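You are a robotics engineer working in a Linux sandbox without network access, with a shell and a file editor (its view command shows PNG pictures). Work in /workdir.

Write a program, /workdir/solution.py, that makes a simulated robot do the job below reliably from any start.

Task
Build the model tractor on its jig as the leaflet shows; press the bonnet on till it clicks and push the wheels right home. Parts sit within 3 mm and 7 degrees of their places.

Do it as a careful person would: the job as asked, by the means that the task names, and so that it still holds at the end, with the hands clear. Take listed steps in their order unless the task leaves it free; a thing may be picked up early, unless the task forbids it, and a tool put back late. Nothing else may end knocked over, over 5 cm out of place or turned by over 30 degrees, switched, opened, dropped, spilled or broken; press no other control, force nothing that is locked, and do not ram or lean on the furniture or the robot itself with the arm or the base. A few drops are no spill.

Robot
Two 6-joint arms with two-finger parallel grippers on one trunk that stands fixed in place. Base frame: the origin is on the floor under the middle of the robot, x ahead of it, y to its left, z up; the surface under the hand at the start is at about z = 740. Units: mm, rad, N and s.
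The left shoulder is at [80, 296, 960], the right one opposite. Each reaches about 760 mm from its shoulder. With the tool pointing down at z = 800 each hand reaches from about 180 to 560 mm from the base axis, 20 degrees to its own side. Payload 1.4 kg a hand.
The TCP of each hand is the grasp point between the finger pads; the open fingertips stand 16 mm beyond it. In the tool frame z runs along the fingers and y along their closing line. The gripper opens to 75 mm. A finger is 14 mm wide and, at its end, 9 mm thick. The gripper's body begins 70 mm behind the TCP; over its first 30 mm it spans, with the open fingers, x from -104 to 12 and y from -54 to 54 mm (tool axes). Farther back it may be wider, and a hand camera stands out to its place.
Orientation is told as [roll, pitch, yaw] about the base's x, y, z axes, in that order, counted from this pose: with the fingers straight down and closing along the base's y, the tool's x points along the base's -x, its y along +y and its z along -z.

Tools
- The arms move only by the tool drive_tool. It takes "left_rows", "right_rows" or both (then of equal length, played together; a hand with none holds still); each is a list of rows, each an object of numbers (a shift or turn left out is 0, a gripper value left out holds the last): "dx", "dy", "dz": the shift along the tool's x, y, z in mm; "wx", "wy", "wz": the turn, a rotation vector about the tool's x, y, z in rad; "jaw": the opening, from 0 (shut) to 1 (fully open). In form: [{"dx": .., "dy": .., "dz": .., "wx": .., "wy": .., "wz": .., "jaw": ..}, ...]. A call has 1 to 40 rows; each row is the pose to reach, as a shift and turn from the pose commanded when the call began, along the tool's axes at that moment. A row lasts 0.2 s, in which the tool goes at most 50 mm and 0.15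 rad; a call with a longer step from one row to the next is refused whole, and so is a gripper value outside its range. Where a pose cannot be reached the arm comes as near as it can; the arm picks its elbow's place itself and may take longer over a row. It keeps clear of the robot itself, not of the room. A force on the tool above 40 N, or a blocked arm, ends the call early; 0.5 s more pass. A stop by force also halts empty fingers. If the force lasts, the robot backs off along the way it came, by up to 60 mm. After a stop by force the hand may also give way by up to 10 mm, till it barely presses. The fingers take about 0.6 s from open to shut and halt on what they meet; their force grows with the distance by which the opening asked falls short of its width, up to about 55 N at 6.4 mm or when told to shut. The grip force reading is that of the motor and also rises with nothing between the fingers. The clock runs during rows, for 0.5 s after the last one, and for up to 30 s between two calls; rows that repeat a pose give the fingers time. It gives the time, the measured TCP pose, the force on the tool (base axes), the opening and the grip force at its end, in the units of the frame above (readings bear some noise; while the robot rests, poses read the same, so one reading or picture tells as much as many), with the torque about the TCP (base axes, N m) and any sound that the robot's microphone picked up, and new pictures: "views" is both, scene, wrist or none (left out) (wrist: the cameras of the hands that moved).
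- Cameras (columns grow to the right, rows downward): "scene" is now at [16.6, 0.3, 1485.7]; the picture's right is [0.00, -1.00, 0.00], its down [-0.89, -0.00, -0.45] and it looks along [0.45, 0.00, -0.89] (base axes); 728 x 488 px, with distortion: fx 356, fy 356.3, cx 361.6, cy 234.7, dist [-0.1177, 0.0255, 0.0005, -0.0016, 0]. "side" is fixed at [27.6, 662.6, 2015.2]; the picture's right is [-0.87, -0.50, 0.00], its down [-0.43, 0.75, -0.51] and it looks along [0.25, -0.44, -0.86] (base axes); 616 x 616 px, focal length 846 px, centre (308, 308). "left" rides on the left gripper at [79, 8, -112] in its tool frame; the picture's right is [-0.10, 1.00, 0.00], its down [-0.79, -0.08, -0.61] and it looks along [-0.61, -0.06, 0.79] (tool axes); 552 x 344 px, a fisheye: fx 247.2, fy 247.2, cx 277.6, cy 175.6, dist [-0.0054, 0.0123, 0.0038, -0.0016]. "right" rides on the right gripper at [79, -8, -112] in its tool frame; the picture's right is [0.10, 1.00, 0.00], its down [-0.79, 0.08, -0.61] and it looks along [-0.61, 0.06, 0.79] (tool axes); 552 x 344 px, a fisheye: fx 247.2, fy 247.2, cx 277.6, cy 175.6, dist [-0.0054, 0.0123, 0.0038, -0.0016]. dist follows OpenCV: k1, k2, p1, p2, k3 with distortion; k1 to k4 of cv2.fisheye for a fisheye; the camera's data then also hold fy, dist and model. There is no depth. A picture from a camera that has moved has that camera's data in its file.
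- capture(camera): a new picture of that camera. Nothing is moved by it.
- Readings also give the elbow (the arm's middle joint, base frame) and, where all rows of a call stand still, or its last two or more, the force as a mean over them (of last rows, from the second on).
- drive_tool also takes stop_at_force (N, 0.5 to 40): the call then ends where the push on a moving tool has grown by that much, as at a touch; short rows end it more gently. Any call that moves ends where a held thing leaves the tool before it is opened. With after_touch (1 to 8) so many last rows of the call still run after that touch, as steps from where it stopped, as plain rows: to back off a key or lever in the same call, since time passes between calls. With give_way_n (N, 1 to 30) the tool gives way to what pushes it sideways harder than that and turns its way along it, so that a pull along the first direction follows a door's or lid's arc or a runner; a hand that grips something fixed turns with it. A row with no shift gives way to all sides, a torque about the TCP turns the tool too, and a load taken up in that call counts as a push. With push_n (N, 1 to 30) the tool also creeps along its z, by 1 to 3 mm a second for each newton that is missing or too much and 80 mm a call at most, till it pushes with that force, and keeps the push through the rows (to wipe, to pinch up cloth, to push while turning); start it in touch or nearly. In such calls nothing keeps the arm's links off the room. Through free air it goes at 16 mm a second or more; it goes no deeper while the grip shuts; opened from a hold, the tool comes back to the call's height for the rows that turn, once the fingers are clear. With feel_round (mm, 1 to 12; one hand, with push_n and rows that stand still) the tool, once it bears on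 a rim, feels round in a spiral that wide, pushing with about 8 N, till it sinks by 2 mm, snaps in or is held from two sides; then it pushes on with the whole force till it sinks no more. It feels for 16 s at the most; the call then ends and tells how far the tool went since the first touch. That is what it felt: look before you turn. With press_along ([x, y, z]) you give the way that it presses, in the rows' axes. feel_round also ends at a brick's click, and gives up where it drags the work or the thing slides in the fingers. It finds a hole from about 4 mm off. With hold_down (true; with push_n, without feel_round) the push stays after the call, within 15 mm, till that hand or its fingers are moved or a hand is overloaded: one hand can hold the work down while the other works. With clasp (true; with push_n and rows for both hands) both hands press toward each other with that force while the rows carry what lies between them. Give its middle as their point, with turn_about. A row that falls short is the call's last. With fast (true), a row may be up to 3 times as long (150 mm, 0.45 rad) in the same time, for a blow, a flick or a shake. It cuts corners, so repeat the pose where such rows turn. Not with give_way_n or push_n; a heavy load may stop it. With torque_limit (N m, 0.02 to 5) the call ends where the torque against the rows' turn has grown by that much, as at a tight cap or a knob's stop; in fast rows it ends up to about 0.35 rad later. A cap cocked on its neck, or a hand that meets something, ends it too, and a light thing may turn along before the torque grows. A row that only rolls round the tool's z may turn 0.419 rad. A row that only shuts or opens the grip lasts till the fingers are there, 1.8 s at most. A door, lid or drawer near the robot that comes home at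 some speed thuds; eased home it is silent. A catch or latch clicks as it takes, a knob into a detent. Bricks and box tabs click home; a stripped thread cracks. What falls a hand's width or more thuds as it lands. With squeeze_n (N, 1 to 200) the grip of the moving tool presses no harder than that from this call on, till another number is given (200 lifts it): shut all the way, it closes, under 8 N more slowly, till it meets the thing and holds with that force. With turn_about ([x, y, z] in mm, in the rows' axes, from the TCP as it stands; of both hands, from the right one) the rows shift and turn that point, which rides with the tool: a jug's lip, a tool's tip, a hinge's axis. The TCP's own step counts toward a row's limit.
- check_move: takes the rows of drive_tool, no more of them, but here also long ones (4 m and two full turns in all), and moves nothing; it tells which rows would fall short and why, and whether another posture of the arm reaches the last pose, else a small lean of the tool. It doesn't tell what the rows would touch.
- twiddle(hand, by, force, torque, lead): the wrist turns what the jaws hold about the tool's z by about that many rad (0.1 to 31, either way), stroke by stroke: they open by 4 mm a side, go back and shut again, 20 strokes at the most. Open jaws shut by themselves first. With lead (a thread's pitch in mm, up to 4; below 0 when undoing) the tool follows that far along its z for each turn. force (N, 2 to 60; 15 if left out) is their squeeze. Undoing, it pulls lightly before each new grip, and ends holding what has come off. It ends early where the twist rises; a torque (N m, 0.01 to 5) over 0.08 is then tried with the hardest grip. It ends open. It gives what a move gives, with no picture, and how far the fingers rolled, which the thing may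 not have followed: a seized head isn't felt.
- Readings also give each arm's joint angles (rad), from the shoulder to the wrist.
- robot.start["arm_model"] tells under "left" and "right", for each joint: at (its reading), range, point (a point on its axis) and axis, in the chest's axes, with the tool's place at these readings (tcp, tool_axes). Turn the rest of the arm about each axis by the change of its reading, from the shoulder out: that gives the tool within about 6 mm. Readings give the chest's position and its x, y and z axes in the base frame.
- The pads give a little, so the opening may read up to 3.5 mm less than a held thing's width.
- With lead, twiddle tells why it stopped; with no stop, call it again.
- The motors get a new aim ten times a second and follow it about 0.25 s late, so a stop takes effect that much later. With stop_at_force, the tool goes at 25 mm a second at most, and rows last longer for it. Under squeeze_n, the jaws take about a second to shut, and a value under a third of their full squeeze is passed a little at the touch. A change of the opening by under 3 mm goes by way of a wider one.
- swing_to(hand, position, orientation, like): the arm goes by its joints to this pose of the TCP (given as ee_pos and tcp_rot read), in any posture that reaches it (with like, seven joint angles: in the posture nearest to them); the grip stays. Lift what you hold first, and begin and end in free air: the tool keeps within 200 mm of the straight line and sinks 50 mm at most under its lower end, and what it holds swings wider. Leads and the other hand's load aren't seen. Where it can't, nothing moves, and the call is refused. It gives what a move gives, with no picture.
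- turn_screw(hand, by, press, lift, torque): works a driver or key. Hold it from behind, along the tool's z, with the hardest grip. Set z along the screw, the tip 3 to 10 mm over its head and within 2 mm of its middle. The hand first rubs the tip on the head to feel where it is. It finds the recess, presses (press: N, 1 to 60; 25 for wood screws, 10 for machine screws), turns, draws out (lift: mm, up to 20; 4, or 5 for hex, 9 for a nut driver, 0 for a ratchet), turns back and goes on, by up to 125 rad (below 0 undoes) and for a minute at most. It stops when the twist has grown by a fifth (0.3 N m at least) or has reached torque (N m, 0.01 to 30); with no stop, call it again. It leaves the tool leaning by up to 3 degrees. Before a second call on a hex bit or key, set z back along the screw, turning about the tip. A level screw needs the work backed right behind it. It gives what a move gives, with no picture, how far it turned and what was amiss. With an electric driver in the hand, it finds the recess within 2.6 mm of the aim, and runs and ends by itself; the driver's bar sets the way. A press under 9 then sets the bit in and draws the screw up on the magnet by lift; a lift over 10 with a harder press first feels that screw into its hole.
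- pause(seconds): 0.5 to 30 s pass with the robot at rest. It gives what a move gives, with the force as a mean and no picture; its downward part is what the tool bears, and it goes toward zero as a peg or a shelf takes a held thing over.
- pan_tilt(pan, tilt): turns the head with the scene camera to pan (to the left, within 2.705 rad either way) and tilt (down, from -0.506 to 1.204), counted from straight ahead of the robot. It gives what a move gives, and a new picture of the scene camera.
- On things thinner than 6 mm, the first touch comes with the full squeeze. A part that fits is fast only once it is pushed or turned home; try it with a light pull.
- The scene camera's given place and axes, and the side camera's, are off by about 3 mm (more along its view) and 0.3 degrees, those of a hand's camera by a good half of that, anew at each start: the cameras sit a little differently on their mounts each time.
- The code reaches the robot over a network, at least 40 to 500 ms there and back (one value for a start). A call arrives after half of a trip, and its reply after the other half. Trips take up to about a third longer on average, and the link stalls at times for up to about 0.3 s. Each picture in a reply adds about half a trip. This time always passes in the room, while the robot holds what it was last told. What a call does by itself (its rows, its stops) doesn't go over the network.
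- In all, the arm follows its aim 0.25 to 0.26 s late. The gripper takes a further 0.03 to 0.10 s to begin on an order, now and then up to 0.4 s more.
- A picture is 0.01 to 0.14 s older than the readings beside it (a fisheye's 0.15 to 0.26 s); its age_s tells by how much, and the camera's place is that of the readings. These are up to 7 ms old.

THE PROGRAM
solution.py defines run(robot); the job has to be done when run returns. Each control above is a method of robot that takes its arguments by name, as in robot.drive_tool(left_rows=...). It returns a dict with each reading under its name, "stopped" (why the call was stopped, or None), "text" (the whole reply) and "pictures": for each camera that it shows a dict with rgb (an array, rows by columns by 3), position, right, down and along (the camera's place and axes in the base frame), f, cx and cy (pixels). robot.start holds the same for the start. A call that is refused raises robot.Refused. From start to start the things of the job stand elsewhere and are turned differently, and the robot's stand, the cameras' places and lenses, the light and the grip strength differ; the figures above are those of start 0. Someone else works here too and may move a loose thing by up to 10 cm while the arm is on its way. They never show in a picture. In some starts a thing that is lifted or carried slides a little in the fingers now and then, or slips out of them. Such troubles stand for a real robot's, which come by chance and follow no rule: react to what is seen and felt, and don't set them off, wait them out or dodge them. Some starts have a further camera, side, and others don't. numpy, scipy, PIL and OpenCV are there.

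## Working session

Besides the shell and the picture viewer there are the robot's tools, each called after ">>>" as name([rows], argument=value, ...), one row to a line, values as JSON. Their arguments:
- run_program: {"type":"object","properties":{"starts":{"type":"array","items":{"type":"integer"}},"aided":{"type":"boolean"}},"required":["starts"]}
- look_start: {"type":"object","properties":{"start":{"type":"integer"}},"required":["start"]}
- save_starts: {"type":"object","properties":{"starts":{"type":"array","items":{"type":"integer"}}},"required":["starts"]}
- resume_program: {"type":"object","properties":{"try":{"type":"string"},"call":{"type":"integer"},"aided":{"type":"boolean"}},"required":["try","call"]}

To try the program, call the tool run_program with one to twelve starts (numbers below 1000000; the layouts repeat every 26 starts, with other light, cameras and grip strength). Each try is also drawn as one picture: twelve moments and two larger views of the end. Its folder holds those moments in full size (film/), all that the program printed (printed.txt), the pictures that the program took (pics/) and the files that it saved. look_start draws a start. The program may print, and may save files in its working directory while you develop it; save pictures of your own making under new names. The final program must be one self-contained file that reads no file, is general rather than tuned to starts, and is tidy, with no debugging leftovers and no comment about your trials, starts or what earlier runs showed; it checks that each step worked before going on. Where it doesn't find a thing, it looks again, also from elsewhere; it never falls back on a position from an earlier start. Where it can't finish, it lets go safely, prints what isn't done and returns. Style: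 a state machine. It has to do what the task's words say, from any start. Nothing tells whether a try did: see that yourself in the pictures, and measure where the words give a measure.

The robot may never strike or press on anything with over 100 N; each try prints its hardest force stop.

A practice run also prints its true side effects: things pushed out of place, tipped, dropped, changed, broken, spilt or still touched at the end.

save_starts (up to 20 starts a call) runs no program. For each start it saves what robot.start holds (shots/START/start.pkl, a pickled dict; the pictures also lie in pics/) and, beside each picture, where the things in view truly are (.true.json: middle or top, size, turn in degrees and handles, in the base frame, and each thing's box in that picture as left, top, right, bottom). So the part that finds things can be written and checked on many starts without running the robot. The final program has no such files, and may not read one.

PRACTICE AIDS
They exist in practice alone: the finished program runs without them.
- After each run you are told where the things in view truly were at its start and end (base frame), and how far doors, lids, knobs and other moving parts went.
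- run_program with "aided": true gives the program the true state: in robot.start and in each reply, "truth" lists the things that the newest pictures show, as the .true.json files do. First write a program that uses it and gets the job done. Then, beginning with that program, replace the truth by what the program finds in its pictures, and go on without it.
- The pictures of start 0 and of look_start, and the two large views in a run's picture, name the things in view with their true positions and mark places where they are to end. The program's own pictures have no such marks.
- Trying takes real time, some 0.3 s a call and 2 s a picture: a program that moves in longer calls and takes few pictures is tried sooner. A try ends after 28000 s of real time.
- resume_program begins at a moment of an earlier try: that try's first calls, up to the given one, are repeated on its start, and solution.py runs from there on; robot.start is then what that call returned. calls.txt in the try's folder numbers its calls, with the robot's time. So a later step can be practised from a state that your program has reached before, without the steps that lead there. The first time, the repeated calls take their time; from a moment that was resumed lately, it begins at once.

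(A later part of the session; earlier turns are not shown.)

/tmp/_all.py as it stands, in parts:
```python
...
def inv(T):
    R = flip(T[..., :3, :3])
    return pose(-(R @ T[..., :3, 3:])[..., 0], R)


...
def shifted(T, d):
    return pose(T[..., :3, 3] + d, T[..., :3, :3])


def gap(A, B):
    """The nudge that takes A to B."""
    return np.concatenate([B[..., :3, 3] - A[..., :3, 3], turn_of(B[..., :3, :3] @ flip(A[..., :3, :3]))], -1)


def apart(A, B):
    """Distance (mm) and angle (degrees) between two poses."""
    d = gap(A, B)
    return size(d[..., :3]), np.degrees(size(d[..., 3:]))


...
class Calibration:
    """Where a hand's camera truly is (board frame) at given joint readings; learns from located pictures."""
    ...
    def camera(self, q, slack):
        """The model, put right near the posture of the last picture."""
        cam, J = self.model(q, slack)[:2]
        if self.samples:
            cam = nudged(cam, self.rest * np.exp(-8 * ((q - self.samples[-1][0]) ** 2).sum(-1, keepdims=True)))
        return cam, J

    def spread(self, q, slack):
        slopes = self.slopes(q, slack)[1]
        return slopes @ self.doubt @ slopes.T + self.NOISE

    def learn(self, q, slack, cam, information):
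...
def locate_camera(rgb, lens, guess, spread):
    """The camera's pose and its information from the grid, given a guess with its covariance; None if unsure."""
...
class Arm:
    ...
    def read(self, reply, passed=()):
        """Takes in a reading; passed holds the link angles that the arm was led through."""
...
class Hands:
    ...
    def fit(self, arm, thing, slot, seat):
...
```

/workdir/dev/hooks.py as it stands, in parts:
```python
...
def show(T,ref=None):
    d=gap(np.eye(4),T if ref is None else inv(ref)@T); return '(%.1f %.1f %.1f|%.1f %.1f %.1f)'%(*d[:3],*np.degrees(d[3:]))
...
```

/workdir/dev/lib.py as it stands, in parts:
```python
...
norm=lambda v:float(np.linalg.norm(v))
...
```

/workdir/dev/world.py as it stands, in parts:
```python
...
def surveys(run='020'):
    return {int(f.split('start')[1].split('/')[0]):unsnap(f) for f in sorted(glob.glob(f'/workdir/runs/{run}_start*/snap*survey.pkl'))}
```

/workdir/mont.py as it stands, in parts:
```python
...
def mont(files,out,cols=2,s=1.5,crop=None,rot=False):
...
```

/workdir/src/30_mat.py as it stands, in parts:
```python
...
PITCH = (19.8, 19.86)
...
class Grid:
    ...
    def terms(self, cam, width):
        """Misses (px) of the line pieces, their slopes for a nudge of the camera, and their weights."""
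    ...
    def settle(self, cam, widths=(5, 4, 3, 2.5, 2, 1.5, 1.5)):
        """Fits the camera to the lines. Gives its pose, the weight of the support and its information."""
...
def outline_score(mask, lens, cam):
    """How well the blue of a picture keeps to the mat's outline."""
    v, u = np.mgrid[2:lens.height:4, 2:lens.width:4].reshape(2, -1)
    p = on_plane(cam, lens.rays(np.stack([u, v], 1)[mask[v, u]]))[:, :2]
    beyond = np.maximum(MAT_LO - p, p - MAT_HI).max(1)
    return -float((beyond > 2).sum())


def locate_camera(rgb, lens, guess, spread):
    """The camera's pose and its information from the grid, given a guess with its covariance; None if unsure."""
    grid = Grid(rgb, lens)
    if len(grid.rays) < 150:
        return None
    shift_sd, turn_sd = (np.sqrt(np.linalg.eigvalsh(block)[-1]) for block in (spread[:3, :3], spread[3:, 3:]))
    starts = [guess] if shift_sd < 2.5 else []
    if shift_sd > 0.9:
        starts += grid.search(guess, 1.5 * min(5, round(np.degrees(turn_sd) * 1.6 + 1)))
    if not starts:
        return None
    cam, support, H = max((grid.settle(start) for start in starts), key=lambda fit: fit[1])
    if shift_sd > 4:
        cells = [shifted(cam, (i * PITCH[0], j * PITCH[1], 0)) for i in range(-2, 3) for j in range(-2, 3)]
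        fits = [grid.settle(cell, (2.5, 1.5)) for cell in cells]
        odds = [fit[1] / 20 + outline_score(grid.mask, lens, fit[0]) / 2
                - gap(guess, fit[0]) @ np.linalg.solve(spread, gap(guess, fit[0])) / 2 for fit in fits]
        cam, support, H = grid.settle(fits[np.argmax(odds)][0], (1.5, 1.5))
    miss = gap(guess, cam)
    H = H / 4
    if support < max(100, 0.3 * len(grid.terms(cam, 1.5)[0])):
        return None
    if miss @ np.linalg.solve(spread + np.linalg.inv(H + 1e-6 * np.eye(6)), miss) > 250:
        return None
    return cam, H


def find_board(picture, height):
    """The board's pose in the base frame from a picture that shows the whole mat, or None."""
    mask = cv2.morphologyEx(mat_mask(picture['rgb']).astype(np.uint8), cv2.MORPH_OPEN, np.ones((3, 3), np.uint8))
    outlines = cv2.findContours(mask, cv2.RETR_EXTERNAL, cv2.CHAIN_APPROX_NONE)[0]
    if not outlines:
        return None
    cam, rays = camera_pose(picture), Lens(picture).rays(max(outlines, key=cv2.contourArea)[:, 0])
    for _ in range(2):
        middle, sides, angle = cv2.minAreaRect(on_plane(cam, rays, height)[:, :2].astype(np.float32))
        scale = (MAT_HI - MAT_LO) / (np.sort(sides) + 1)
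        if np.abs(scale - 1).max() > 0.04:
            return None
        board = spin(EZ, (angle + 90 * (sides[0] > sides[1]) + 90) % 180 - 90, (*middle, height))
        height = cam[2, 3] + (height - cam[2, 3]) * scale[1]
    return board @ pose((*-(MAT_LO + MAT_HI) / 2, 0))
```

```bash
cd /workdir && cat src/80_hands.py dev/hooks.py dev/world.py dev/e6.py dev/x.py dev/lib.py dev/mk.py mont.py dev/t.py
```

```text
# ----------------------------------------------------------------------------------------------
# What the hands do with a part: take it, and fit it
# ----------------------------------------------------------------------------------------------
def held_leeway(arm, shift):
    """A held part can only slide and turn between the pads."""
    R = np.kron(np.eye(2), arm.tool[:3, :3])
    return R @ leeway((shift, 0.5, shift), (0.3, 1.5 * shift, 0.3)) @ R.T


class Search:
    """Odds for where a hole truly lies, across the way in, from where the pictures put it."""

    STEP = 0.15

    def __init__(self, way_out):
        first = unit(np.cross(way_out, EY))
        a, b = np.mgrid[-22:23, -22:23] * self.STEP
        self.places = a[..., None] * first + b[..., None] * np.cross(way_out, first)
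        self.odds = (1 + (a * a + b * b) / 0.6) ** -2.2

    def missed_at(self, place):
        self.odds *= 0.15 + 0.85 / (1 + np.exp(np.minimum((0.55 - size(self.places - place)) / 0.12, 50)))

    @property
    def best(self):
        return self.places.reshape(-1, 3)[ndimage.gaussian_filter(self.odds, 0.55 / self.STEP, mode='constant').argmax()]


class Hands:
    def __init__(self, cell):
        self.cell = cell

    def reach(self, arm, tool, way_out, length, within=2.0):
        """Brings the tool to a pose in free air."""
        stroke, aim = Stroke(arm, tool, way_out, length), tool
        for attempt in range(3):
            self.cell.strike(stroke, aim)
            miss = gap(arm.tool, tool)
            note('  reach', miss[:3], (arm.chain.ik(arm.command)[0] - arm.links) * 1000, stroke.ways)
            if attempt == 0:
                arm.learn_lags(stroke.ways)
            if size(miss[:3]) < within:
                break
            aim = nudged(aim, miss)
        if size(miss[:3]) > 3 * within:
            raise Setback(f'the {arm.side} hand does not get to its place')

    def take(self, arm, thing, grasp, width):
        cell = self.cell
        cell.travel(arm, arm.links_for(backed(thing.pose @ grasp))[0], open_for(width))
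        fit = fit_edges(thing.shape, thing.pose, [cell.look(arm)], cell.bodies(thing), leeway(0.7, 1))
        note('  refit', show(fit.pose, thing.pose), '%.2f' % fit.share)
        thing.place = fit.pose
        tool = thing.pose @ grasp
        self.reach(arm, tool, -tool[:3, 2], BACK_OFF)
        cell.set_jaws(arm, 0)
        cell.look(arm)
        note('  width', arm.opening, width, show(arm.tool, tool))
        between_pads = inv(arm.tool) @ tool
        square = np.r_[0, -between_pads[1, 3], 0, np.cross(between_pads[:3, 1], EY)]
        thing.grip, thing.hand, thing.width = nudged(between_pads, square) @ inv(grasp), arm, arm.opening
        cell.slide(arm, shifted(arm.tool, EZ * LIFT))

    def measure_grip(self, thing, views, wide):
        """Finds how a held part lies between the fingers."""
        arm, others = thing.hand, self.cell.bodies(thing)
        prior = held_leeway(arm, 2.0 if wide else 0.5)
        down = unit(np.cross(arm.tool[:3, 1], np.cross(-EZ + 0.05 * arm.tool[:3, 2], arm.tool[:3, 1])))
        guesses = shifted(thing.pose, np.outer((0, 2.5, 5, 7.5) if wide else (0,), down))
        fits = [fit_edges(thing.shape, guess, views, others, prior) for guess in guesses]
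        fit = max(fits, key=lambda fit: fit.share)
        if wide:
            note('  grip', show(fit.pose, thing.pose), np.array([f.share for f in fits]) * 100, np.sqrt(np.diag(fit.doubt))[:3] * 10, self.cell.robot.file)
        thing.grip = inv(arm.tool) @ fit.pose
        return fit.share

    def seat_of(self, thing, slot):
        """The pose, among those alike, in which a part sits in its slot; and the way out of it."""
        base = self.cell.thing(slot.on).pose
        places = base @ slot.place @ symmetries(thing.kind)
        return places[apart(places, thing.pose)[1].argmin()], base[:3, :3] @ slot.way_out

    def watch(self, thing, slot, eyes, wide=False):
        """Looks at a held part and at what it goes onto."""
        cell, base = self.cell, self.cell.thing(slot.on)
        views = [cell.look(arm) for arm in eyes]
        base.place = fit_edges(base.shape, base.place, views, cell.bodies(base), leeway(0.5, 0.4)).pose
        share = self.measure_grip(thing, views, wide)
        return share

    def post_observer(self, arm, thing, seat, way_out):
        """Puts the other hand where it sees the part's leading side from a new direction, if it can."""
        cell, tool = self.cell, seat @ inv(thing.grip)
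        skin = apply(thing.pose, thing.shape.skin)
        leading = skin[np.argsort(skin @ way_out)[:len(skin) // 2]]
        own = unit(leading.mean(0) - apply(arm.tool, arm.mount[:3, 3]))
        swept = [body for T in (tool, backed(tool)) for body in hand_bodies(T, arm.opening) + arm.limbs(arm.links_for(T)[0])]
        try:
            cell.go_to_see([cell.other(arm)], leading[::len(leading) // 25], cell.bodies(thing),
                           lambda d: 2 * np.abs(d @ own) + 1.5 * (d @ way_out) ** 2, 150, 330, swept)
        except Setback:
            return [arm]
        return [arm, cell.other(arm)]

    def fit(self, arm, thing, slot, seat):
        cell = self.cell
        way_out = self.seat_of(thing, slot)[1]
        cell.travel(arm, arm.links_for(shifted(seat, way_out * (slot.depth + 20)) @ inv(thing.grip))[0])
        eyes = self.post_observer(arm, thing, seat, way_out)
        self.watch(thing, slot, eyes, wide=True)

        def held_at(height, aside=0.0):
            return shifted(self.seat_of(thing, slot)[0], way_out * (slot.depth + height) + aside)

        def height_and_aside():
            off = apply(thing.pose, slot.tip) - apply(held_at(0), slot.tip)
            return off @ way_out, off - way_out * (off @ way_out)

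        aim = held_at(5)
        stroke, search = Stroke(arm, aim @ inv(thing.grip), way_out, 16), Search(way_out)
        cell.strike(stroke, stroke.goal)
        arm.learn_lags(stroke.ways)
        share = self.watch(thing, slot, eyes)
        bias = gap(stroke.goal, arm.tool)
        note('  hover', show(thing.pose, held_at(0)), '%.2f' % share, bias[:3], 'base', show(cell.chassis.pose))
        for count in range(2, 22):
            aim = nudged(held_at(-3.5, search.best) @ inv(thing.grip), -bias)
            reply = cell.strike(stroke, aim)
            share = self.watch(thing, slot, eyes)
            height, aside = height_and_aside()
            note('  peck', search.best, show(thing.pose, held_at(0)), '%.1f' % height, aside, '%.2f' % share, reply[arm.side + '_force'], cell.robot.file)
            miss = gap(aim, arm.tool)[:3] - bias[:3]
            bias[:3] += (miss - way_out * (miss @ way_out)) / min(count, 3)
            if height < -1.8:
                break
            search.missed_at(aside)
        else:
            raise Setback('it does not go in')
        self.push_home(arm, thing, slot, eyes)

    def push_home(self, arm, thing, slot, eyes):
        cell = self.cell
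        seat, way_out = self.seat_of(thing, slot)
        reply = cell.press(arm, seat @ inv(thing.grip), apply(thing.pose, slot.tip), -way_out * slot.force)
        share = self.watch(thing, slot, eyes)
        note('  pressed', show(thing.pose, seat), '%.2f' % share, reply[arm.side + '_force'], first(reply['text']), 'base', show(cell.chassis.pose), cell.robot.file)
        self.eyes = eyes

    def let_go(self, arm, thing):
        cell = self.cell
        cell.ease(arm)
        thing.place, thing.hand = thing.pose, None
        cell.set_jaws(arm, open_for(thing.width + 1.5))
        cell.slide(arm, backed(arm.tool))
# ---- development hooks (never in the final file) ----
import pickle, glob, os, time, json
np.set_printoptions(precision=1, suppress=True, linewidth=170)
NAMES={'engine block':'engine','radiator':'radiator','exhaust stack':'exhaust','steering wheel':'steering wheel','tractor seat':'seat','mudguard':'mudguard','big rear wheel':'rear wheel','small front wheel':'front wheel','bonnet':'bonnet','tractor chassis':'chassis'}
CENTRE={'bonnet':(0,0,16),'seat':(0,-0.8,19),'mudguard':(7,0,20.2),'engine':(0,0,15),'radiator':(0,0,20),'steering wheel':(0,0,6),'exhaust':(0,0,26),'front wheel':(0,0,0),'rear wheel':(0,0,0),'chassis':(0,0,66)}
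def from_truth(t,B):
    kind=NAMES[t['name']]; R=spin(EZ,t['yaw']+90)
    if t.get('tilt',0)>45:
        if kind in('mudguard','engine'): R=R@spin(EY,-90 if abs(t['tilt']-90)<20 or kind=='engine' else 60)
        if kind=='radiator': R=R@spin(EX,90)
        if kind=='seat': R=R@spin(EX,69)
    return kind,pose(np.array(t['centre'])-B[:3,3])@R@pose(-np.array(CENTRE[kind],float))
_files={}
class Spy:
    def __init__(self,robot,count=0): self.__dict__.update(robot=robot,count=count,start=robot.start,Refused=robot.Refused,last=robot.start,truth=robot.start.get('truth'),file=None)
    def __getattr__(self,name):
        f=getattr(self.robot,name)
        def call(**k):
            self.count+=1; r=f(**k); self.last=r
            if r.get('truth'): self.truth=r['truth']
            for cam,p in (r.get('pictures') or {}).items():
                fs=sorted(glob.glob(f'pics/*_{cam}.png'),key=lambda f:int(f[5:].split('_')[0]))
                if fs: _files[id(p['rgb'])]=(p['rgb'],os.path.abspath(fs[-1])); self.file=fs[-1]
            for key in list(_files)[:-80]: del _files[key]
            return r
        return call
def _shapes():
    d={k:v for k,v in globals().items() if isinstance(v,Shape)}; d.update({'S'+k:v for k,v in SHAPES.items()}); d.update({'F%d'%i:f[0] for i,f in enumerate(FIXTURES)}); d.update({'slot%d'%i:s for i,s in enumerate(SLOTS)}); return d
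def snap(name,obj,spy):
    ids={id(v):k for k,v in _shapes().items()}
    class P(pickle.Pickler):
        def persistent_id(self,o):
            if o is spy: return ('robot',)
            if isinstance(o,type) and globals().get(o.__name__) is o and o.__module__==Shape.__module__: return ('class',o.__name__)
            if id(o) in ids: return ('shape',ids[id(o)])
            if isinstance(o,np.ndarray) and id(o) in _files: return ('rgb',_files[id(o)][1])
    with open(f'snap_{spy.count:04d}_{name}.pkl'.replace(' ',''),'wb') as f: P(f).dump(obj)
def unsnap(path,spy=None):
    sh=_shapes()
    class U(pickle.Unpickler):
        def persistent_load(self,k):
            if k[0]=='robot': return spy
            if k[0]=='class': return globals()[k[1]]
            if k[0]=='shape': return sh[k[1]]
            rgb=cv2.imread(k[1])[:,:,::-1].copy(); _files[id(rgb)]=(rgb,k[1]); return rgb
    path=sorted(glob.glob(path))[-1]
    if spy: spy.count=int(os.path.basename(path).split('_')[1])
    return U(open(path,'rb')).load()
def show(T,ref=None):
    d=gap(np.eye(4),T if ref is None else inv(ref)@T); return '(%.1f %.1f %.1f|%.1f %.1f %.1f)'%(*d[:3],*np.degrees(d[3:]))
def first(text): return ' | '.join(l for l in text.split('\n') if not l.startswith(('left_','right_','t:','chest','head')) and 'joints allow' not in l)
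def note(*a): print(*a,flush=True)
exec(open('/workdir/dev/lib.py').read())
import inspect
def use(*fs):
    for f in fs: exec(compile(open('/workdir/dev/'+f).read(),f,'exec'),inspect.stack()[1].frame.f_globals)
use('hooks.py')
def fake_cell(s):
    st=pickle.load(open(f'/workdir/shots/{s}/start.pkl','rb')); c=Cell(SimpleNamespace(start=st)); B=board_true(s); c.set_board(B)
    for a in c.arms: a.q=a.home.copy()
    for t in truths(s%26):
        if t['name'] in NAMES and 'chassis' not in t['name']: c.things.append(Thing(*from_truth(t,B)))
    return c
def closeup(v,target,span,bodies=(),others=(),px=440,g=0.7,text=''):
    z=np.asarray(target,float)-v.eye; dist=norm(z); z=unit(z); x=unit(np.cross(z,EZ if z[2]>-0.97 else EX)); R=np.stack([x,np.cross(z,x),z],1); f=px*dist/span; q=(np.arange(px)-px/2+0.5)/f
    uv=v.lens.project(np.stack([*np.meshgrid(q,q),np.ones((px,px))],-1)@R.T@v.cam[:3,:3]).astype(np.float32)
    im=gam(cv2.remap(v.rgb,uv,None,cv2.INTER_LANCZOS4)[:,:,::-1].copy(),g)
    for k,(sh,T) in enumerate(bodies):
        E=sh.edges; eye=apply(inv(T),v.eye); d=E.p-eye; a,b=(E.n1*unit(d)).sum(1),(E.n2*unit(d)).sum(1)
        i=np.nonzero((a*b<0)|(E.sharp&(np.maximum(a,b)<-0.12)))[0]; i=i[v.sees(apply(T,E.p[i]),[o for o in others if o[0] is not sh])]; i=i[sh.hits(eye,unit(d[i]))[0]>size(d[i])-0.8]
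        cc=(apply(T,E.p[i])-v.eye)@R
        for p in cc[:,:2]/cc[:,2:]*f+px/2-0.5: cv2.circle(im,(int(p[0]*8),int(p[1]*8)),7,[(0,255,0),(255,0,255),(0,255,255),(255,128,0)][k%4],-1,cv2.LINE_AA,3)
    cv2.putText(im,text or '%.0f'%dist,(5,15),0,0.45,(0,255,255)); return im
def out(ims,cols=3,f='a'): mont(ims,f'/workdir/v/{f}.png',cols,1)
def surveys(run='020'):
    return {int(f.split('start')[1].split('/')[0]):unsnap(f) for f in sorted(glob.glob(f'/workdir/runs/{run}_start*/snap*survey.pkl'))}
class X:
    def __init__(s,robot):
        s.robot=robot; s.cell=c=Cell(robot); s.p=Planner(c)
        ex=[t for t in robot.start['truth'] if t['name']=='exhaust stack'][0]['centre']; c.set_board(pose((ex[0]-55,ex[1]-160,750))); s.B=c.board
        for a in c.arms: c.follow(a,[a.home],35)
        c.look_from_head()
        for t in robot.truth:
            if t['name'] in NAMES and 'chassis' not in t['name']: c.things.append(Thing(*from_truth(t,c.board)))
        for a in c.arms:
            for i,p in enumerate([(-60,230,0),(100,230,0),(0,70,50),(-60,0,30),(60,0,30),(0,-55,60)]):
                p=np.array(p)*[1,a.sign if i<2 else 1,1.]
                v=c.look(c.go_to_see([a],p+box(pm(20),pm(20),(0,20),'')[0][0],[],lambda d:2*(d[:,2]+1)+c.random.random(len(d)),200,270))
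                if v.trust<1: print('no fix',i)
                if i==0:
                    sh=Shape(both_sides(moved(FINGER.solids,pose((0,a.opening/2,0))),1),2); v=View({**robot.last['pictures'][a.side]},a.mount,[])
                    f=fit_edges(sh,pose(),[v],[(PALM,pose())],leeway(1.7,0.2),(4,3,2,1.5,1.2,1,1)); print('mount',show(f.pose),'%.2f'%f.share)
                    a.mount=inv(f.pose)@a.mount
            c.park(a)
        for t in c.things:
            f=fit_edges(t.shape,t.place,c.views,c.bodies(t),leeway((2,2,0.5),(1,1,3))); print(t.kind,show(f.pose,t.place),'%.2f'%f.share); t.place=f.pose
    def truth(s,kind):
        s.cell.look_from_head(); return [(np.array(t['centre'])-s.B[:3,3],t['yaw'],t.get('tilt')) for t in s.robot.truth if NAMES.get(t['name'])==kind]
    def do(s,sl):
        c=s.cell; g=grasps(sl.kind); best=None; h=Hands(c)
        for th in [t for t in c.things if t.kind==sl.kind and not t.slot]:
            for a in c.arms:
                pk,gp=s.p.picking(a,th,th.place,g),s.p.fitting(a,th,sl,g); i,tot=cheapest(g.prices,[gp,pk])
                if len(i) and (best is None or tot[0]<best[0]): best=(tot[0],a,th,i[0],pk.best_place(i[0]),gp.best_place(i[0]))
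        if best is None: print('NO GRASP',sl.kind); return
        _,a,th,i,th.place,seat=best; G=g.tools[i]; w=g.widths[i]; c.park(c.other(a))
        print('PICK',sl.kind,a.side,'price %.1f'%best[0],'w',w,'fingers',(th.place@G)[:3,2],(seat@G)[:3,2])
        h.take(a,th,G,w); snap('taken',(s,a,th,seat),s.robot); h.fit(a,th,sl,seat); snap('pressed',(s,a,th,h),s.robot); h.let_go(a,th); th.slot=sl
        vs=[c.look(b) for b in h.eyes]; f=fit_edges(th.shape,th.pose,vs,c.bodies(th),leeway(1,2)); th.place=f.pose
        print('  free',show(f.pose,h.seat_of(th,sl)[0]),'%.2f'%f.share,s.robot.file); c.park(*c.arms[::-1 if a is c.arms[0] else 1]); print('  truth',s.truth(th.kind)); snap('done',s,s.robot)
def run(robot):
    robot=Spy(robot); c=Cell(robot); t0=time.process_time()
    for a in c.arms: c.follow(a,[a.home],35)
    p=robot.pan_tilt(pan=0,tilt=1.05)['pictures']['scene']
    ex=[t for t in robot.truth if t['name']=='exhaust stack'][0]['centre']; B=pose((ex[0]-55,ex[1]-160,750))
    b=find_board(p,750); print('board',show(b,B)); c.set_board(b); c.head_view=View(p,inv(b)@camera_pose(p),c.robot_bodies(*c.arms),0.05)
    c.truth=robot.truth; c.B=B
    for t in robot.truth:
        if t['name'] in NAMES and 'chassis' not in t['name']: c.things.append(Thing(*from_truth(t,B)))
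    cube=box(pm(20),pm(20),(0,20),'')[0][0]; o=[]
    def look(a):
        g=a.calibration.camera(a.q,a.slack)[0]; v=c.look(a); o.append('%.1f'%apart(g,v.cam)[0] if v.trust==1 else 'X'); return v
    for a in c.arms:
        for i,p in enumerate([(-60,230,0),(100,230,0),(0,70,50),(0,-55,60)]):
            p=np.array(p)*[1,a.sign if i<2 else 1,1.]
            try: v=look(c.go_to_see([a],p+cube,[],lambda d:2*(d[:,2]+1)+c.random.random(len(d)),200,300))
            except Setback as e: o.append('S')
        c.park(a); o.append('|')
    for t in sorted(c.things,key=lambda t:-t.pose[1,3]):
        if t.kind in('chassis','exhaust') or 'wheel' in t.kind and t.kind!='steering wheel': continue
        pts=apply(t.pose,t.shape.middle)+box(pm(15),pm(15),(0,10),'')[0][0]; a=c.arms[int(pts[0,1]+B[1,3]<-60)]; d0=EZ*0
        for k in range(2):
            try:
                c.park(c.other(a)); v=look(c.go_to_see([a],pts,c.bodies(t),lambda d:(2-k)*(d[:,2]+1)+3*np.maximum(d@d0-0.75,0)*4,170,260)); d0=unit(pts.mean(0)-v.eye); v.of=t
            except Setback as e: o.append('S')
    c.park(*c.arms); print(*o,'cpu %.0f'%(time.process_time()-t0)); snap('survey',c,robot)
import glob, json, pickle, os, sys, time
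_src = ''.join(open(f).read() + '\n\n' for f in sorted(glob.glob('/workdir/src/*.py')))
open('/tmp/_all.py','w').write(_src)
exec(compile(_src, '/tmp/_all.py', 'exec'))
sys.path.insert(0,'/workdir')
from mont import mont
norm=lambda v:float(np.linalg.norm(v))
np.set_printoptions(precision=2, suppress=True, linewidth=170)
def loadpic(f):
    f=f[:-4] if f.endswith('.png') else f
    d=json.load(open(f+'.json')); d['rgb']=cv2.imread(f+'.png')[:,:,::-1].copy()
    for k in ('position','right','down','along'): d[k]=np.array(d[k])
    return d
def campose(d):
    R=np.stack([d['right'],d['down'],d['along']],1); u,s,vt=np.linalg.svd(R)
    return pose(d['position'],u@vt)
def save(f,rgb): cv2.imwrite(f,np.clip(rgb,0,255).astype(np.uint8)[:,:,::-1] if rgb.ndim==3 else np.clip(rgb,0,255).astype(np.uint8))
def truths(s):
    th={}
    for f in glob.glob(f'/workdir/shots/{s}/pics/*.true.json'):
        for t in json.load(open(f))['things']: th[(t['name'],tuple(t['centre']))]=t
    return list(th.values())
def board_true(s):
    ex=[t for t in truths(s%26) if t['name']=='exhaust stack'][0]['centre']
    return pose((ex[0]-55,ex[1]-160,750))
def plot(series,w=900,h=220,title=''):
    im=np.full((h,w,3),255,np.uint8); al=np.concatenate([np.asarray(s,float) for s in series]); lo,hi=al.min(),al.max()+1e-9
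    cols=[(255,0,0),(0,0,255),(0,150,0),(200,0,200),(0,160,160),(120,120,0)]
    if lo<0<hi: y=int(h-10-(0-lo)/(hi-lo)*(h-20)); cv2.line(im,(0,y),(w,y),(200,200,200))
    for s,c in zip(series,cols):
        p=np.stack([np.linspace(10,w-10,len(s)),h-10-(np.asarray(s)-lo)/(hi-lo)*(h-20)],1).astype(np.int32)
        cv2.polylines(im,[p],False,c,1)
        for q in p: cv2.circle(im,tuple(map(int,q)),2,c,-1)
    cv2.putText(im,f'{title} [{lo:.3g},{hi:.3g}]',(5,15),0,0.5,(0,0,0)); return im
def scatter(sets,w=450,h=260,title=''):
    im=np.full((h,w,3),255,np.uint8); al=np.concatenate([np.asarray(s,float) for s in sets]); lo,hi=al.min(0),al.max(0)+1e-9
    f=lambda p:(int(10+(p[0]-lo[0])/(hi[0]-lo[0])*(w-20)),int(h-10-(p[1]-lo[1])/(hi[1]-lo[1])*(h-20)))
    for x in range(-100,101,10): cv2.line(im,f((x,lo[1])),f((x,hi[1])),(225,225,225) if x else (150,150,150))
    for y in range(-100,101,5): cv2.line(im,f((lo[0],y)),f((hi[0],y)),(225,225,225) if y else (150,150,150))
    for s,c in zip(sets,[(255,0,0),(0,0,255),(0,150,0),(200,0,200),(0,160,160),(120,120,0)]):
        for p in s: cv2.circle(im,f(p),2,c,-1)
    cv2.putText(im,f'{title} {lo.round(0)} {hi.round(0)}',(5,15),0,0.45,(0,0,0)); return im
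def lastrun(s): return sorted(glob.glob(f'/workdir/runs/*_start{s}'),key=lambda f:int(os.path.basename(f).split('_')[0]))[-1]
def survey(files=('survey1.pkl',)):
    V=[]
    for fn in files:
        for (s,side),(st,B,C,D) in pickle.load(open('/workdir/dev/'+fn,'rb')).items():
            for x in D: V.append(dict(s=s,side=side,f=x['f'],T=x['T'],H=x['H'],r=x['r']))
    return V
def pin(v,target,size,px=500,up=None):
    """pinhole close-up toward target (board frame), 'size' mm across; returns image and projector"""
    d=loadpic(v['f']); L=Lens(d); T=v['T']; z=np.asarray(target,float)-T[:3,3]; dist=norm(z); z=unit(z)
    up=np.asarray(up if up is not None else (EZ if z[2]>-0.93 else EX),float); x=unit(np.cross(z,up)); y=np.cross(z,x)
    R=np.stack([x,y,z],1); f=px*dist/size; g=(np.arange(px)-px/2+0.5)/f
    rays=np.stack([*np.meshgrid(g,g),np.ones((px,px))],-1)@R.T@T[:3,:3]
    uv=L.project(rays).astype(np.float32); im=cv2.remap(d['rgb'],uv[...,0],uv[...,1],cv2.INTER_LANCZOS4)[:,:,::-1].copy()
    def proj(p):
        c=(np.asarray(p,float)-T[:3,3])@R; return c[...,:2]/c[...,2:]*f+px/2-0.5
    return im,proj
def seen(v,p,margin=25):
    L=v.get('L') or v.setdefault('L',Lens(loadpic(v['f']))); uv=L.project(apply(inv(v['T']),p))
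    if not(margin<uv[1]<260 and np.hypot(uv[0]-277,uv[1]-175)<270-margin): return False
    return uv[1]<145-margin*0.6 or (225+margin<uv[0]<335-margin and uv[1]<240)  or (abs(uv[0]-280)>170)
def gam(im,g=0.7): return (255*(im/255.)**g).astype(np.uint8)
def best(p,n,vs,minang=25):
    p=np.asarray(p,float)
    c=sorted([v for v in vs if seen(v,p)],key=lambda v:norm(v['T'][:3,3]-p)); o=[]
    for v in c:
        if all(np.degrees(np.arccos(min(1,unit(v['T'][:3,3]-p)@unit(w['T'][:3,3]-p))))>minang for w in o): o.append(v)
    return o[:n]
def tri(prs,pts,px,cols,x0=(0,0,50)):
    from scipy.optimize import least_squares
    f=lambda X:np.concatenate([prs[int(v//px)*cols+int(u//px)](X)-[u%px,v%px] for u,v in pts])
    r=least_squares(f,x0); return r.x.round(1),round(float(np.abs(r.fun).max()),1)
"""usage: mk.py [exp.py]  -> writes solution.py from src/*.py (+ the experiment, which overrides run)"""
import glob,sys
src='\n\n'.join(open(f).read().rstrip('\n')+'\n' for f in sorted(glob.glob('/workdir/src/*.py')))
for f in sys.argv[1:]: src+='\n\n'+open(f).read()
compile(src,'solution.py','exec')
open('/workdir/solution.py','w').write(src); print(len(src.splitlines()),'lines')
import sys,cv2,numpy as np
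def mont(files,out,cols=2,s=1.5,crop=None,rot=False):
    ims=[]
    for f in files:
        im=cv2.imread(f) if isinstance(f,str) else f
        if crop: im=im[crop[1]:crop[3],crop[0]:crop[2]]
        if rot: im=im[::-1,::-1]
        im=cv2.resize(im,None,fx=s,fy=s,interpolation=cv2.INTER_CUBIC) if s!=1 else im.copy()
        if isinstance(f,str): cv2.putText(im,f.split('/')[-1][:-4],(5,15),0,0.5,(0,255,255),1)
        ims.append(im)
    h=max(i.shape[0] for i in ims); w=max(i.shape[1] for i in ims)
    ims=[cv2.copyMakeBorder(i,0,h-i.shape[0],0,w-i.shape[1],0) for i in ims]
    while len(ims)%cols: ims.append(np.zeros_like(ims[0]))
    cv2.imwrite(out,np.vstack([np.hstack(ims[i:i+cols]) for i in range(0,len(ims),cols)]))
if __name__=='__main__':
    import glob
    d=sys.argv[1]; cols=int(sys.argv[2]); s=float(sys.argv[3])
    crop=None; a=sys.argv[4:]
    if ',' in a[0]: crop=[int(x) for x in a[0].split(',')]; a=a[1:]
    mont([sorted(glob.glob(f'{d}/pics/{x.zfill(3)}*.png'))[0] for x in a],'v/a.png',cols,s,crop)
exec(open('/workdir/dev/world.py').read())
S=surveys(); ims=[]
for s in (62,68,52,57):
    c=S[s]
    for a in c.arms:
        cal=a.calibration; vs=[v for v in c.views if v.arm is a and v.trust==1]
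        print(s,a.side)
        for i,(v,sm) in enumerate(zip(vs,cal.samples)):
            k=Calibration(a.chain,a.mount,c.board)
            for j,o in enumerate(cal.samples):
                if j!=i: k.learn(*o[:3],np.linalg.inv(np.linalg.inv(o[3])-k.NOISE))
            d=gap(k.model(sm[0],sm[1])[0],sm[2]); sd=np.sqrt(np.diag(k.spread(sm[0],sm[1]))); own=np.sqrt(np.abs(np.diag(np.linalg.inv(sm[3])-k.NOISE)))
            if norm(d[:3])>4: print('  ',i,d[:3],np.degrees(d[3:]),'sd',sd[:3],'own',own[:3]); im=v.rgb[:,:,::-1].copy(); cv2.putText(im,f'{s} {a.side} {i} {norm(d[:3]):.0f}',(5,15),0,0.5,(0,255,255)); ims.append(im)
mont(ims[:12],'v/a.png',4,0.7)
```

View /workdir/start0/pics/000_scene.png

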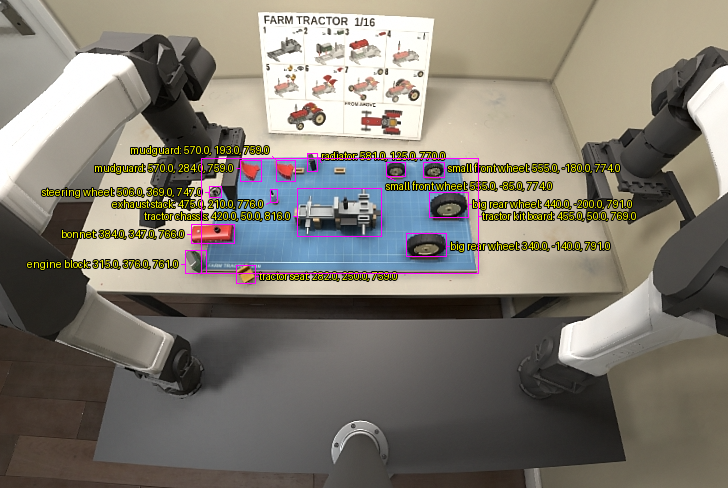

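```bash
cd /workdir && cat > dev/t.py <<'EOF'
exec(open('/workdir/dev/world.py').read())
S=surveys(); ims=[]
for s in (52,62,64,76):
    ims.append(S[s].head_view.rgb[:,:,::-1].copy())
mont(ims,'v/a.png',2,1.2)
for s,c in S.items(): print(s,len(c.views),[ (v.arm.side[0],round(v.trust,2)) for v in c.views if v.trust<1], c.B[:3,3], show(c.board,c.B))
EOF
python3 dev/t.py
```

```text
52 22 [] [420.  50. 750.] (4.3 -1.9 -8.8|0.0 0.0 -0.3)
55 22 [] [370. -50. 750.] (5.0 -2.5 -6.7|0.0 0.0 0.1)
57 22 [] [420.   0. 750.] (-0.2 -1.2 -5.3|0.0 0.0 0.2)
58 22 [] [470. 100. 750.] (2.2 -2.1 -12.0|0.0 0.0 -0.1)
62 22 [] [470. -50. 750.] (0.1 1.5 -1.5|0.0 0.0 -0.2)
64 22 [] [420.   0. 750.] (1.0 -1.3 -5.0|0.0 0.0 -0.2)
68 22 [('l', 0.05)] [470.   0. 750.] (2.8 -5.7 -7.3|0.0 0.0 -0.0)
72 22 [] [370. 100. 750.] (-5.0 -0.8 -4.9|0.0 0.0 0.1)
73 22 [] [370.   0. 750.] (6.8 6.3 -8.7|0.0 0.0 -0.5)
76 22 [] [470. -50. 750.] (-2.0 -2.5 -4.0|0.0 0.0 -0.0)
```

View /workdir/v/a.png

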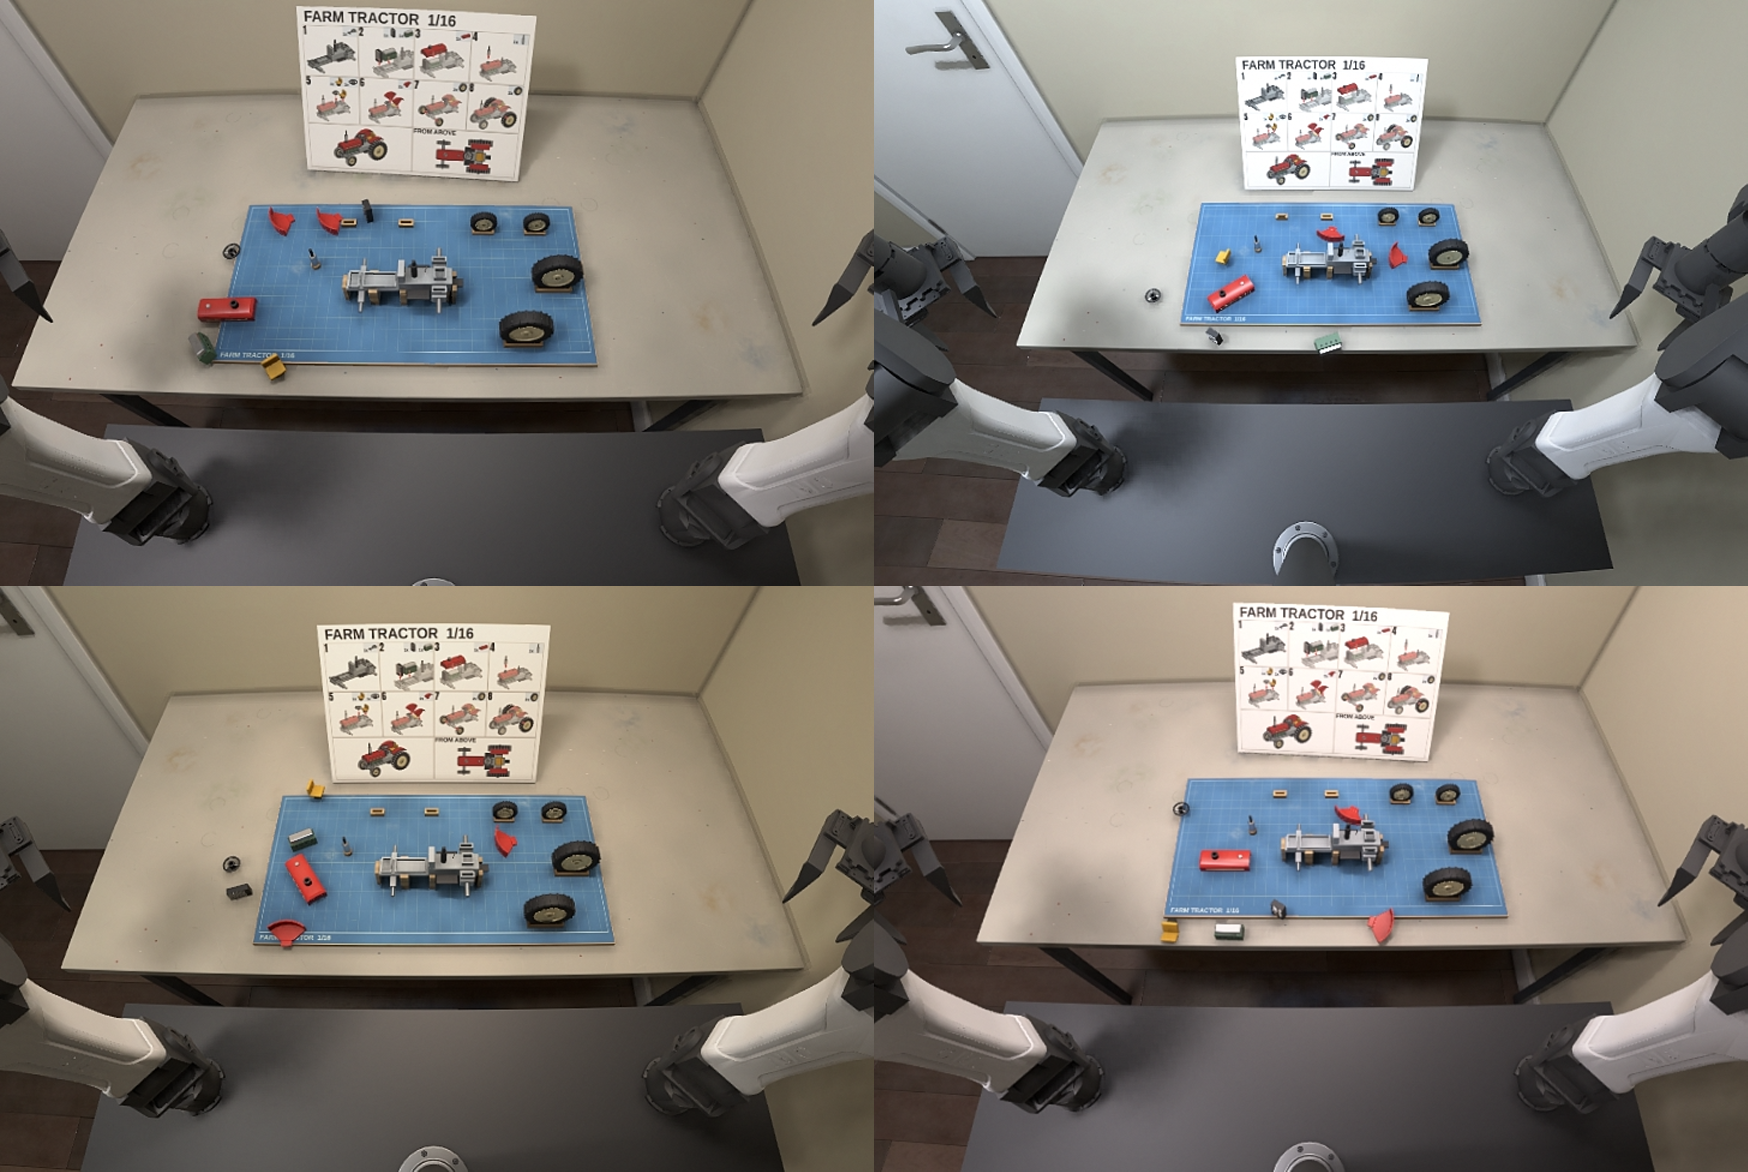

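```bash
cd /workdir && cat > dev/t20.py <<'EOF'
exec(open('/workdir/dev/world.py').read())
S=surveys(); ims=[]
for s,c in S.items():
    for a in c.arms:
        vs=[v for v in c.views if v.arm is a and v.trust==1]; k=Calibration(a.chain,a.mount,c.board); o=[]
        for v,(q,sl,cam,w) in zip(vs,a.calibration.samples):
            g,sp=k.camera(q,sl)[0],k.spread(q,sl); t0=time.time(); r=locate_camera(v.rgb,v.lens,g,sp); sd=np.sqrt(np.linalg.eigvalsh(sp[:3,:3])[-1])
            if r is None: o.append('X/%.1f'%sd); continue
            m=gap(g,r[0]); chi=m@np.linalg.solve(sp+np.linalg.inv(r[1]+1e-6*np.eye(6)),m)
            k.learn(q,sl,*r); o.append('%.1f/%.1f/%.0f'%(norm(m[:3]),sd,chi)+('*' if apart(cam,r[0])[0]>3 else ''))
        print(s,a.side[0],*o)
EOF
time python3 dev/t20.py
```

```text
52 l 9.4/29.0/1 3.4/4.6/1 2.6/6.6/2 1.5/3.1/1 0.6/2.9/1 0.8/0.8/1 16.9/2.6/243 8.3/1.4/97 2.7/0.7/72 2.1/0.7/15 4.5/1.2/53 10.3/1.0/102 3.7/0.7/44 2.5/0.7/17 1.8/0.8/9 1.0/0.8/4 0.7/0.6/4 0.6/0.6/3
52 r 8.1/37.4/1 1.0/2.8/1 4.5/6.3/3 0.4/2.3/1
55 l 13.1/33.3/1 1.3/2.9/2 1.3/2.4/5 2.7/1.6/6 2.0/2.9/3 2.0/1.6/5 1.0/1.1/2 0.8/1.0/1 1.0/2.3/5 0.6/0.7/2 0.5/0.6/2 1.1/0.6/5 0.8/1.1/2 1.6/0.7/14 0.9/0.7/3 0.2/0.7/1
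55 r 10.6/23.0/2 0.8/3.3/1 5.6/4.0/2 2.1/3.4/3 2.5/2.2/2 1.8/2.2/3
57 l 17.5/29.3/6 10.7/7.9/5 4.5/5.0/4 1.8/3.3/1 2.1/1.1/5 2.9/2.4/3 1.4/1.3/3 3.0/1.0/3 2.4/1.6/5 1.7/1.6/2 0.3/0.6/1 1.1/0.9/5 0.2/0.5/0 1.5/0.7/11 0.8/0.7/3 1.6/0.8/9
57 r 14.7/33.1/3 16.0/27.5/4 4.3/3.0/5 0.9/1.7/3 6.5/5.6/8 3.2/2.3/7
58 l 17.3/29.9/11 6.3/7.8/3 1.6/3.5/1 2.3/2.1/3 2.5/1.9/4 0.6/1.7/1 1.0/0.9/3 3.9/2.4/9 1.5/0.9/5 1.0/0.9/4 1.0/0.8/4 0.6/0.8/1 0.7/0.6/2 1.1/0.6/4 1.0/0.7/3 1.0/0.6/3 1.6/1.2/3 1.1/0.6/7
58 r 12.2/29.1/3 2.5/10.8/1 8.2/9.4/1 3.3/3.1/5
62 l 8.3/30.2/3 8.4/10.7/2 2.2/3.7/2 3.1/2.2/5 1.5/1.5/3 19.5/3.3/108 2.0/0.9/22 11.1/1.6/126 9.1/1.5/97 4.3/0.9/51 2.9/0.8/31 2.3/1.0/13 1.7/0.6/29 2.4/1.0/12
62 r 12.2/24.1/2 7.5/14.7/2 9.0/6.8/5 0.7/1.7/1 4.8/4.1/3 0.9/1.7/1 1.5/1.1/4 0.6/1.9/4
64 l 8.0/25.2/3 4.1/6.3/2 3.6/4.2/2 1.2/2.7/1 2.0/2.0/2 1.1/1.7/1 0.7/1.8/1 0.4/1.4/1 1.4/1.0/8 0.8/0.8/2 0.4/0.7/2 0.2/0.7/1 1.2/0.8/6 0.5/1.1/1 2.0/0.6/30 0.4/0.6/1
64 r 5.7/28.2/1 1.3/4.1/1 5.8/5.2/3 1.1/1.6/1 4.7/4.4/3 3.0/1.7/6
68 l 9.7/32.3/2 2.5/11.5/5 2.8/2.9/2 2.0/2.1/3 1.8/1.5/2 11.6/3.9/55 15.8/1.9/156 8.8/0.9/120 3.8/0.9/30 4.5/0.9/27 1.0/0.6/6 11.7/1.4/141 6.1/0.8/93 11.3/1.4/204 4.5/0.8/60
68 r 8.9/33.8/1 1.4/5.3/1 3.1/7.0/1 0.5/2.4/2 0.6/2.2/0 0.4/1.2/1
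72 l 6.9/20.4/1 4.3/5.8/3 2.6/2.7/2 1.6/3.0/2 2.2/3.3/2 2.9/1.3/6 1.4/1.2/4 1.0/1.1/2 0.6/0.9/1 0.6/0.8/1 0.4/0.8/1 2.0/0.9/11 1.2/1.0/5 1.7/1.1/4
72 r 8.5/26.1/2 6.7/6.0/4 4.0/8.5/1 3.4/2.5/4 0.2/2.0/1 1.0/1.5/1 2.1/0.9/7 1.0/0.9/4
73 l 17.3/18.7/2 6.0/5.6/3 5.6/2.4/6 2.0/4.0/2 2.8/3.4/2 1.6/1.3/5 0.9/1.4/2 1.5/1.4/3 1.9/1.8/2 0.3/1.2/3 0.4/0.6/3 0.6/0.8/3 0.5/0.6/2 0.7/0.6/3 1.0/1.6/1 0.3/0.7/0 0.5/0.6/1 0.2/0.8/3
73 r 15.8/27.2/2 3.4/2.8/6 7.6/5.6/4 1.9/1.6/4
76 l 10.8/33.3/1 1.7/11.1/4 1.0/3.9/1 2.6/2.1/2 3.0/3.9/1 2.1/1.7/3 1.7/1.8/2 1.2/1.0/5 0.3/0.8/1 0.9/0.7/15 1.0/0.6/3 1.6/0.8/8 0.6/0.6/1 1.1/0.6/5
76 r 8.0/23.8/1 2.9/6.6/1 2.1/6.8/2 7.4/4.1/6 1.6/1.8/1 1.6/1.7/3 1.3/1.1/5 2.1/1.0/9
real	0m32.357s
user	0m32.125s
sys	0m0.420s
```

```bash
cd /workdir && python3 - <<'EOF'
import re
s=open('src/30_mat.py').read()
a=s.index("    cam, support, H = max((grid.settle(start)")
b=s.index("def find_board")
s=s[:a]+'''    cam, support, H = max((grid.settle(start) for start in starts), key=lambda fit: fit[1])
    weight = np.linalg.inv(spread + np.linalg.inv(H / 4 + 1e-6 * np.eye(6)))

    def surprise(T):
        return np.einsum('...i,ij,...j', gap(guess, T), weight, gap(guess, T))

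    cells = shifted(cam, np.mgrid[-2:3, -2:3, :1].reshape(3, -1).T * (*PITCH, 0))
    fits = [grid.settle(cell, (2.5, 1.5, 1.5, 1.5)) for cell in cells[surprise(cells) < surprise(cells).min() + 25]]
    cam, support, H = fits[0] if len(fits) == 1 else max(
        fits, key=lambda fit: fit[1] / 10 + outline_score(grid.mask, lens, fit[0]) - surprise(fit[0]))
    if support < max(100, 0.3 * len(grid.terms(cam, 1.5)[0])) or surprise(cam) > (40 if apart(guess, cam)[0] > 5 else 400):
        return None
    return cam, H / 4


'''+s[b:]
open('src/30_mat.py','w').write(s)
EOF
time python3 dev/t20.py
```

```text
52 l 9.4/29.0/1 3.4/4.6/1 2.6/6.6/2 1.5/3.1/1 0.7/2.9/1 0.8/0.8/1 3.8/2.6/4* 0.4/1.4/2 0.9/0.7/4 1.0/0.7/3 1.7/1.2/4 1.1/1.0/2 0.5/0.7/1 1.2/0.6/7 1.5/0.8/6 1.1/0.7/3 0.9/0.6/3 0.8/0.6/3
52 r 8.1/37.4/1 1.0/2.8/1 4.5/6.3/3 0.4/2.3/1
55 l 13.1/33.3/1 1.3/2.9/2 1.3/2.4/5 2.7/1.6/6 2.0/2.9/3 2.1/1.6/5 1.0/1.1/2 0.8/1.0/1 1.0/2.3/5 0.6/0.7/2 0.5/0.6/2 1.1/0.6/5 0.8/1.1/2 1.6/0.7/14 0.9/0.7/3 0.2/0.7/1
55 r 10.6/23.0/2 0.8/3.3/1 5.6/4.0/2 2.1/3.4/3 2.5/2.2/2 1.8/2.2/3
57 l 17.5/29.3/6 10.7/7.9/5 4.5/5.0/4 1.8/3.3/1 2.1/1.1/5 2.9/2.4/3 1.4/1.3/3 3.2/1.0/3 2.4/1.6/5 1.7/1.6/2 0.3/0.6/1 1.1/0.9/5 0.2/0.5/0 1.5/0.7/11 0.8/0.7/3 1.6/0.8/9
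57 r 14.7/33.1/3 16.0/27.5/4 4.3/3.0/5 0.9/1.7/3 6.5/5.6/8 3.2/2.3/7
58 l 17.3/29.9/11 6.3/7.8/3 1.6/3.5/1 2.3/2.1/3 2.5/1.9/4 0.6/1.7/1 1.0/0.9/3 3.9/2.4/9 1.5/0.9/5 1.0/0.9/4 1.0/0.8/4 0.6/0.8/1 0.7/0.6/2 1.1/0.6/4 1.0/0.7/4 1.0/0.6/3 1.6/1.2/3 1.1/0.6/7
58 r 12.2/29.1/3 2.5/10.8/1 8.2/9.4/1 3.3/3.1/5
62 l 8.3/30.2/3 8.4/10.7/2 2.2/3.7/2 3.1/2.2/5 1.5/1.5/3 2.8/3.3/1* 1.3/0.9/7 1.5/1.6/1 1.2/1.5/4 0.6/0.9/2 1.2/0.8/6 0.6/1.0/1 0.6/0.6/2 1.5/0.9/7
62 r 12.2/24.1/2 7.5/14.7/2 9.0/6.8/5 0.7/1.7/1 4.8/4.1/3 0.9/1.7/1 1.5/1.1/4 0.6/1.9/4
64 l 8.0/25.2/3 4.1/6.3/2 3.6/4.2/2 1.2/2.7/1 2.0/2.0/2 1.1/1.7/1 0.7/1.8/1 0.4/1.4/1 1.4/1.0/8 0.8/0.8/2 0.4/0.7/2 0.2/0.7/1 1.2/0.8/6 0.5/1.1/1 2.0/0.6/30 0.4/0.6/1
64 r 5.7/28.2/1 1.3/4.1/1 5.8/5.2/3 1.1/1.6/1 4.7/4.4/3 3.0/1.7/6
68 l 9.7/32.3/2 2.5/11.5/5 2.8/2.9/2 2.0/2.1/3 1.8/1.5/2 X/3.9 2.8/4.3/1* 2.2/1.0/5* 1.9/1.0/6* 2.8/0.9/8 0.9/0.7/3 1.7/1.4/6 0.8/0.8/5* 1.0/1.2/1* 1.2/0.7/7*
68 r 8.9/33.8/1 1.4/5.3/1 3.1/7.0/1 0.5/2.4/2 0.6/2.2/0 0.4/1.2/1
72 l 6.9/20.4/1 4.3/5.8/3 2.6/2.7/2 1.6/3.0/2 2.1/3.3/2 2.9/1.3/6 1.4/1.2/4 1.0/1.1/2 0.6/0.9/1 0.6/0.8/1 0.4/0.8/1 2.0/0.9/11 1.3/1.0/5 1.7/1.1/4
72 r 8.5/26.1/2 6.7/6.0/4 4.0/8.5/1 3.4/2.5/4 0.2/2.0/1 1.0/1.5/1 2.1/0.9/7 1.0/0.9/4
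73 l 17.3/18.7/2 6.0/5.6/3 5.6/2.4/6 2.0/4.0/2 2.7/3.4/2 1.6/1.3/5 0.9/1.4/2 1.5/1.4/3 1.9/1.8/2 0.3/1.2/3 0.4/0.6/3 0.6/0.8/3 0.5/0.6/2 0.7/0.6/3 1.0/1.6/1 0.3/0.7/0 0.5/0.6/1 0.2/0.8/3
73 r 15.8/27.2/2 3.4/2.8/6 7.6/5.6/4 1.9/1.6/4
76 l 10.8/33.3/1 1.7/11.1/4 1.0/3.9/1 2.6/2.1/2 3.0/3.9/1 2.1/1.7/3 1.7/1.8/2 1.2/1.0/5 0.3/0.8/1 0.9/0.7/15 1.0/0.6/3 1.6/0.8/8 0.6/0.6/1 1.1/0.6/5
76 r 8.0/23.8/1 2.9/6.6/1 2.1/6.8/2 7.4/4.1/6 1.6/1.8/1 1.6/1.7/3 1.4/1.1/5 2.1/1.0/9
real	0m30.862s
user	0m30.635s
sys	0m0.416s
```

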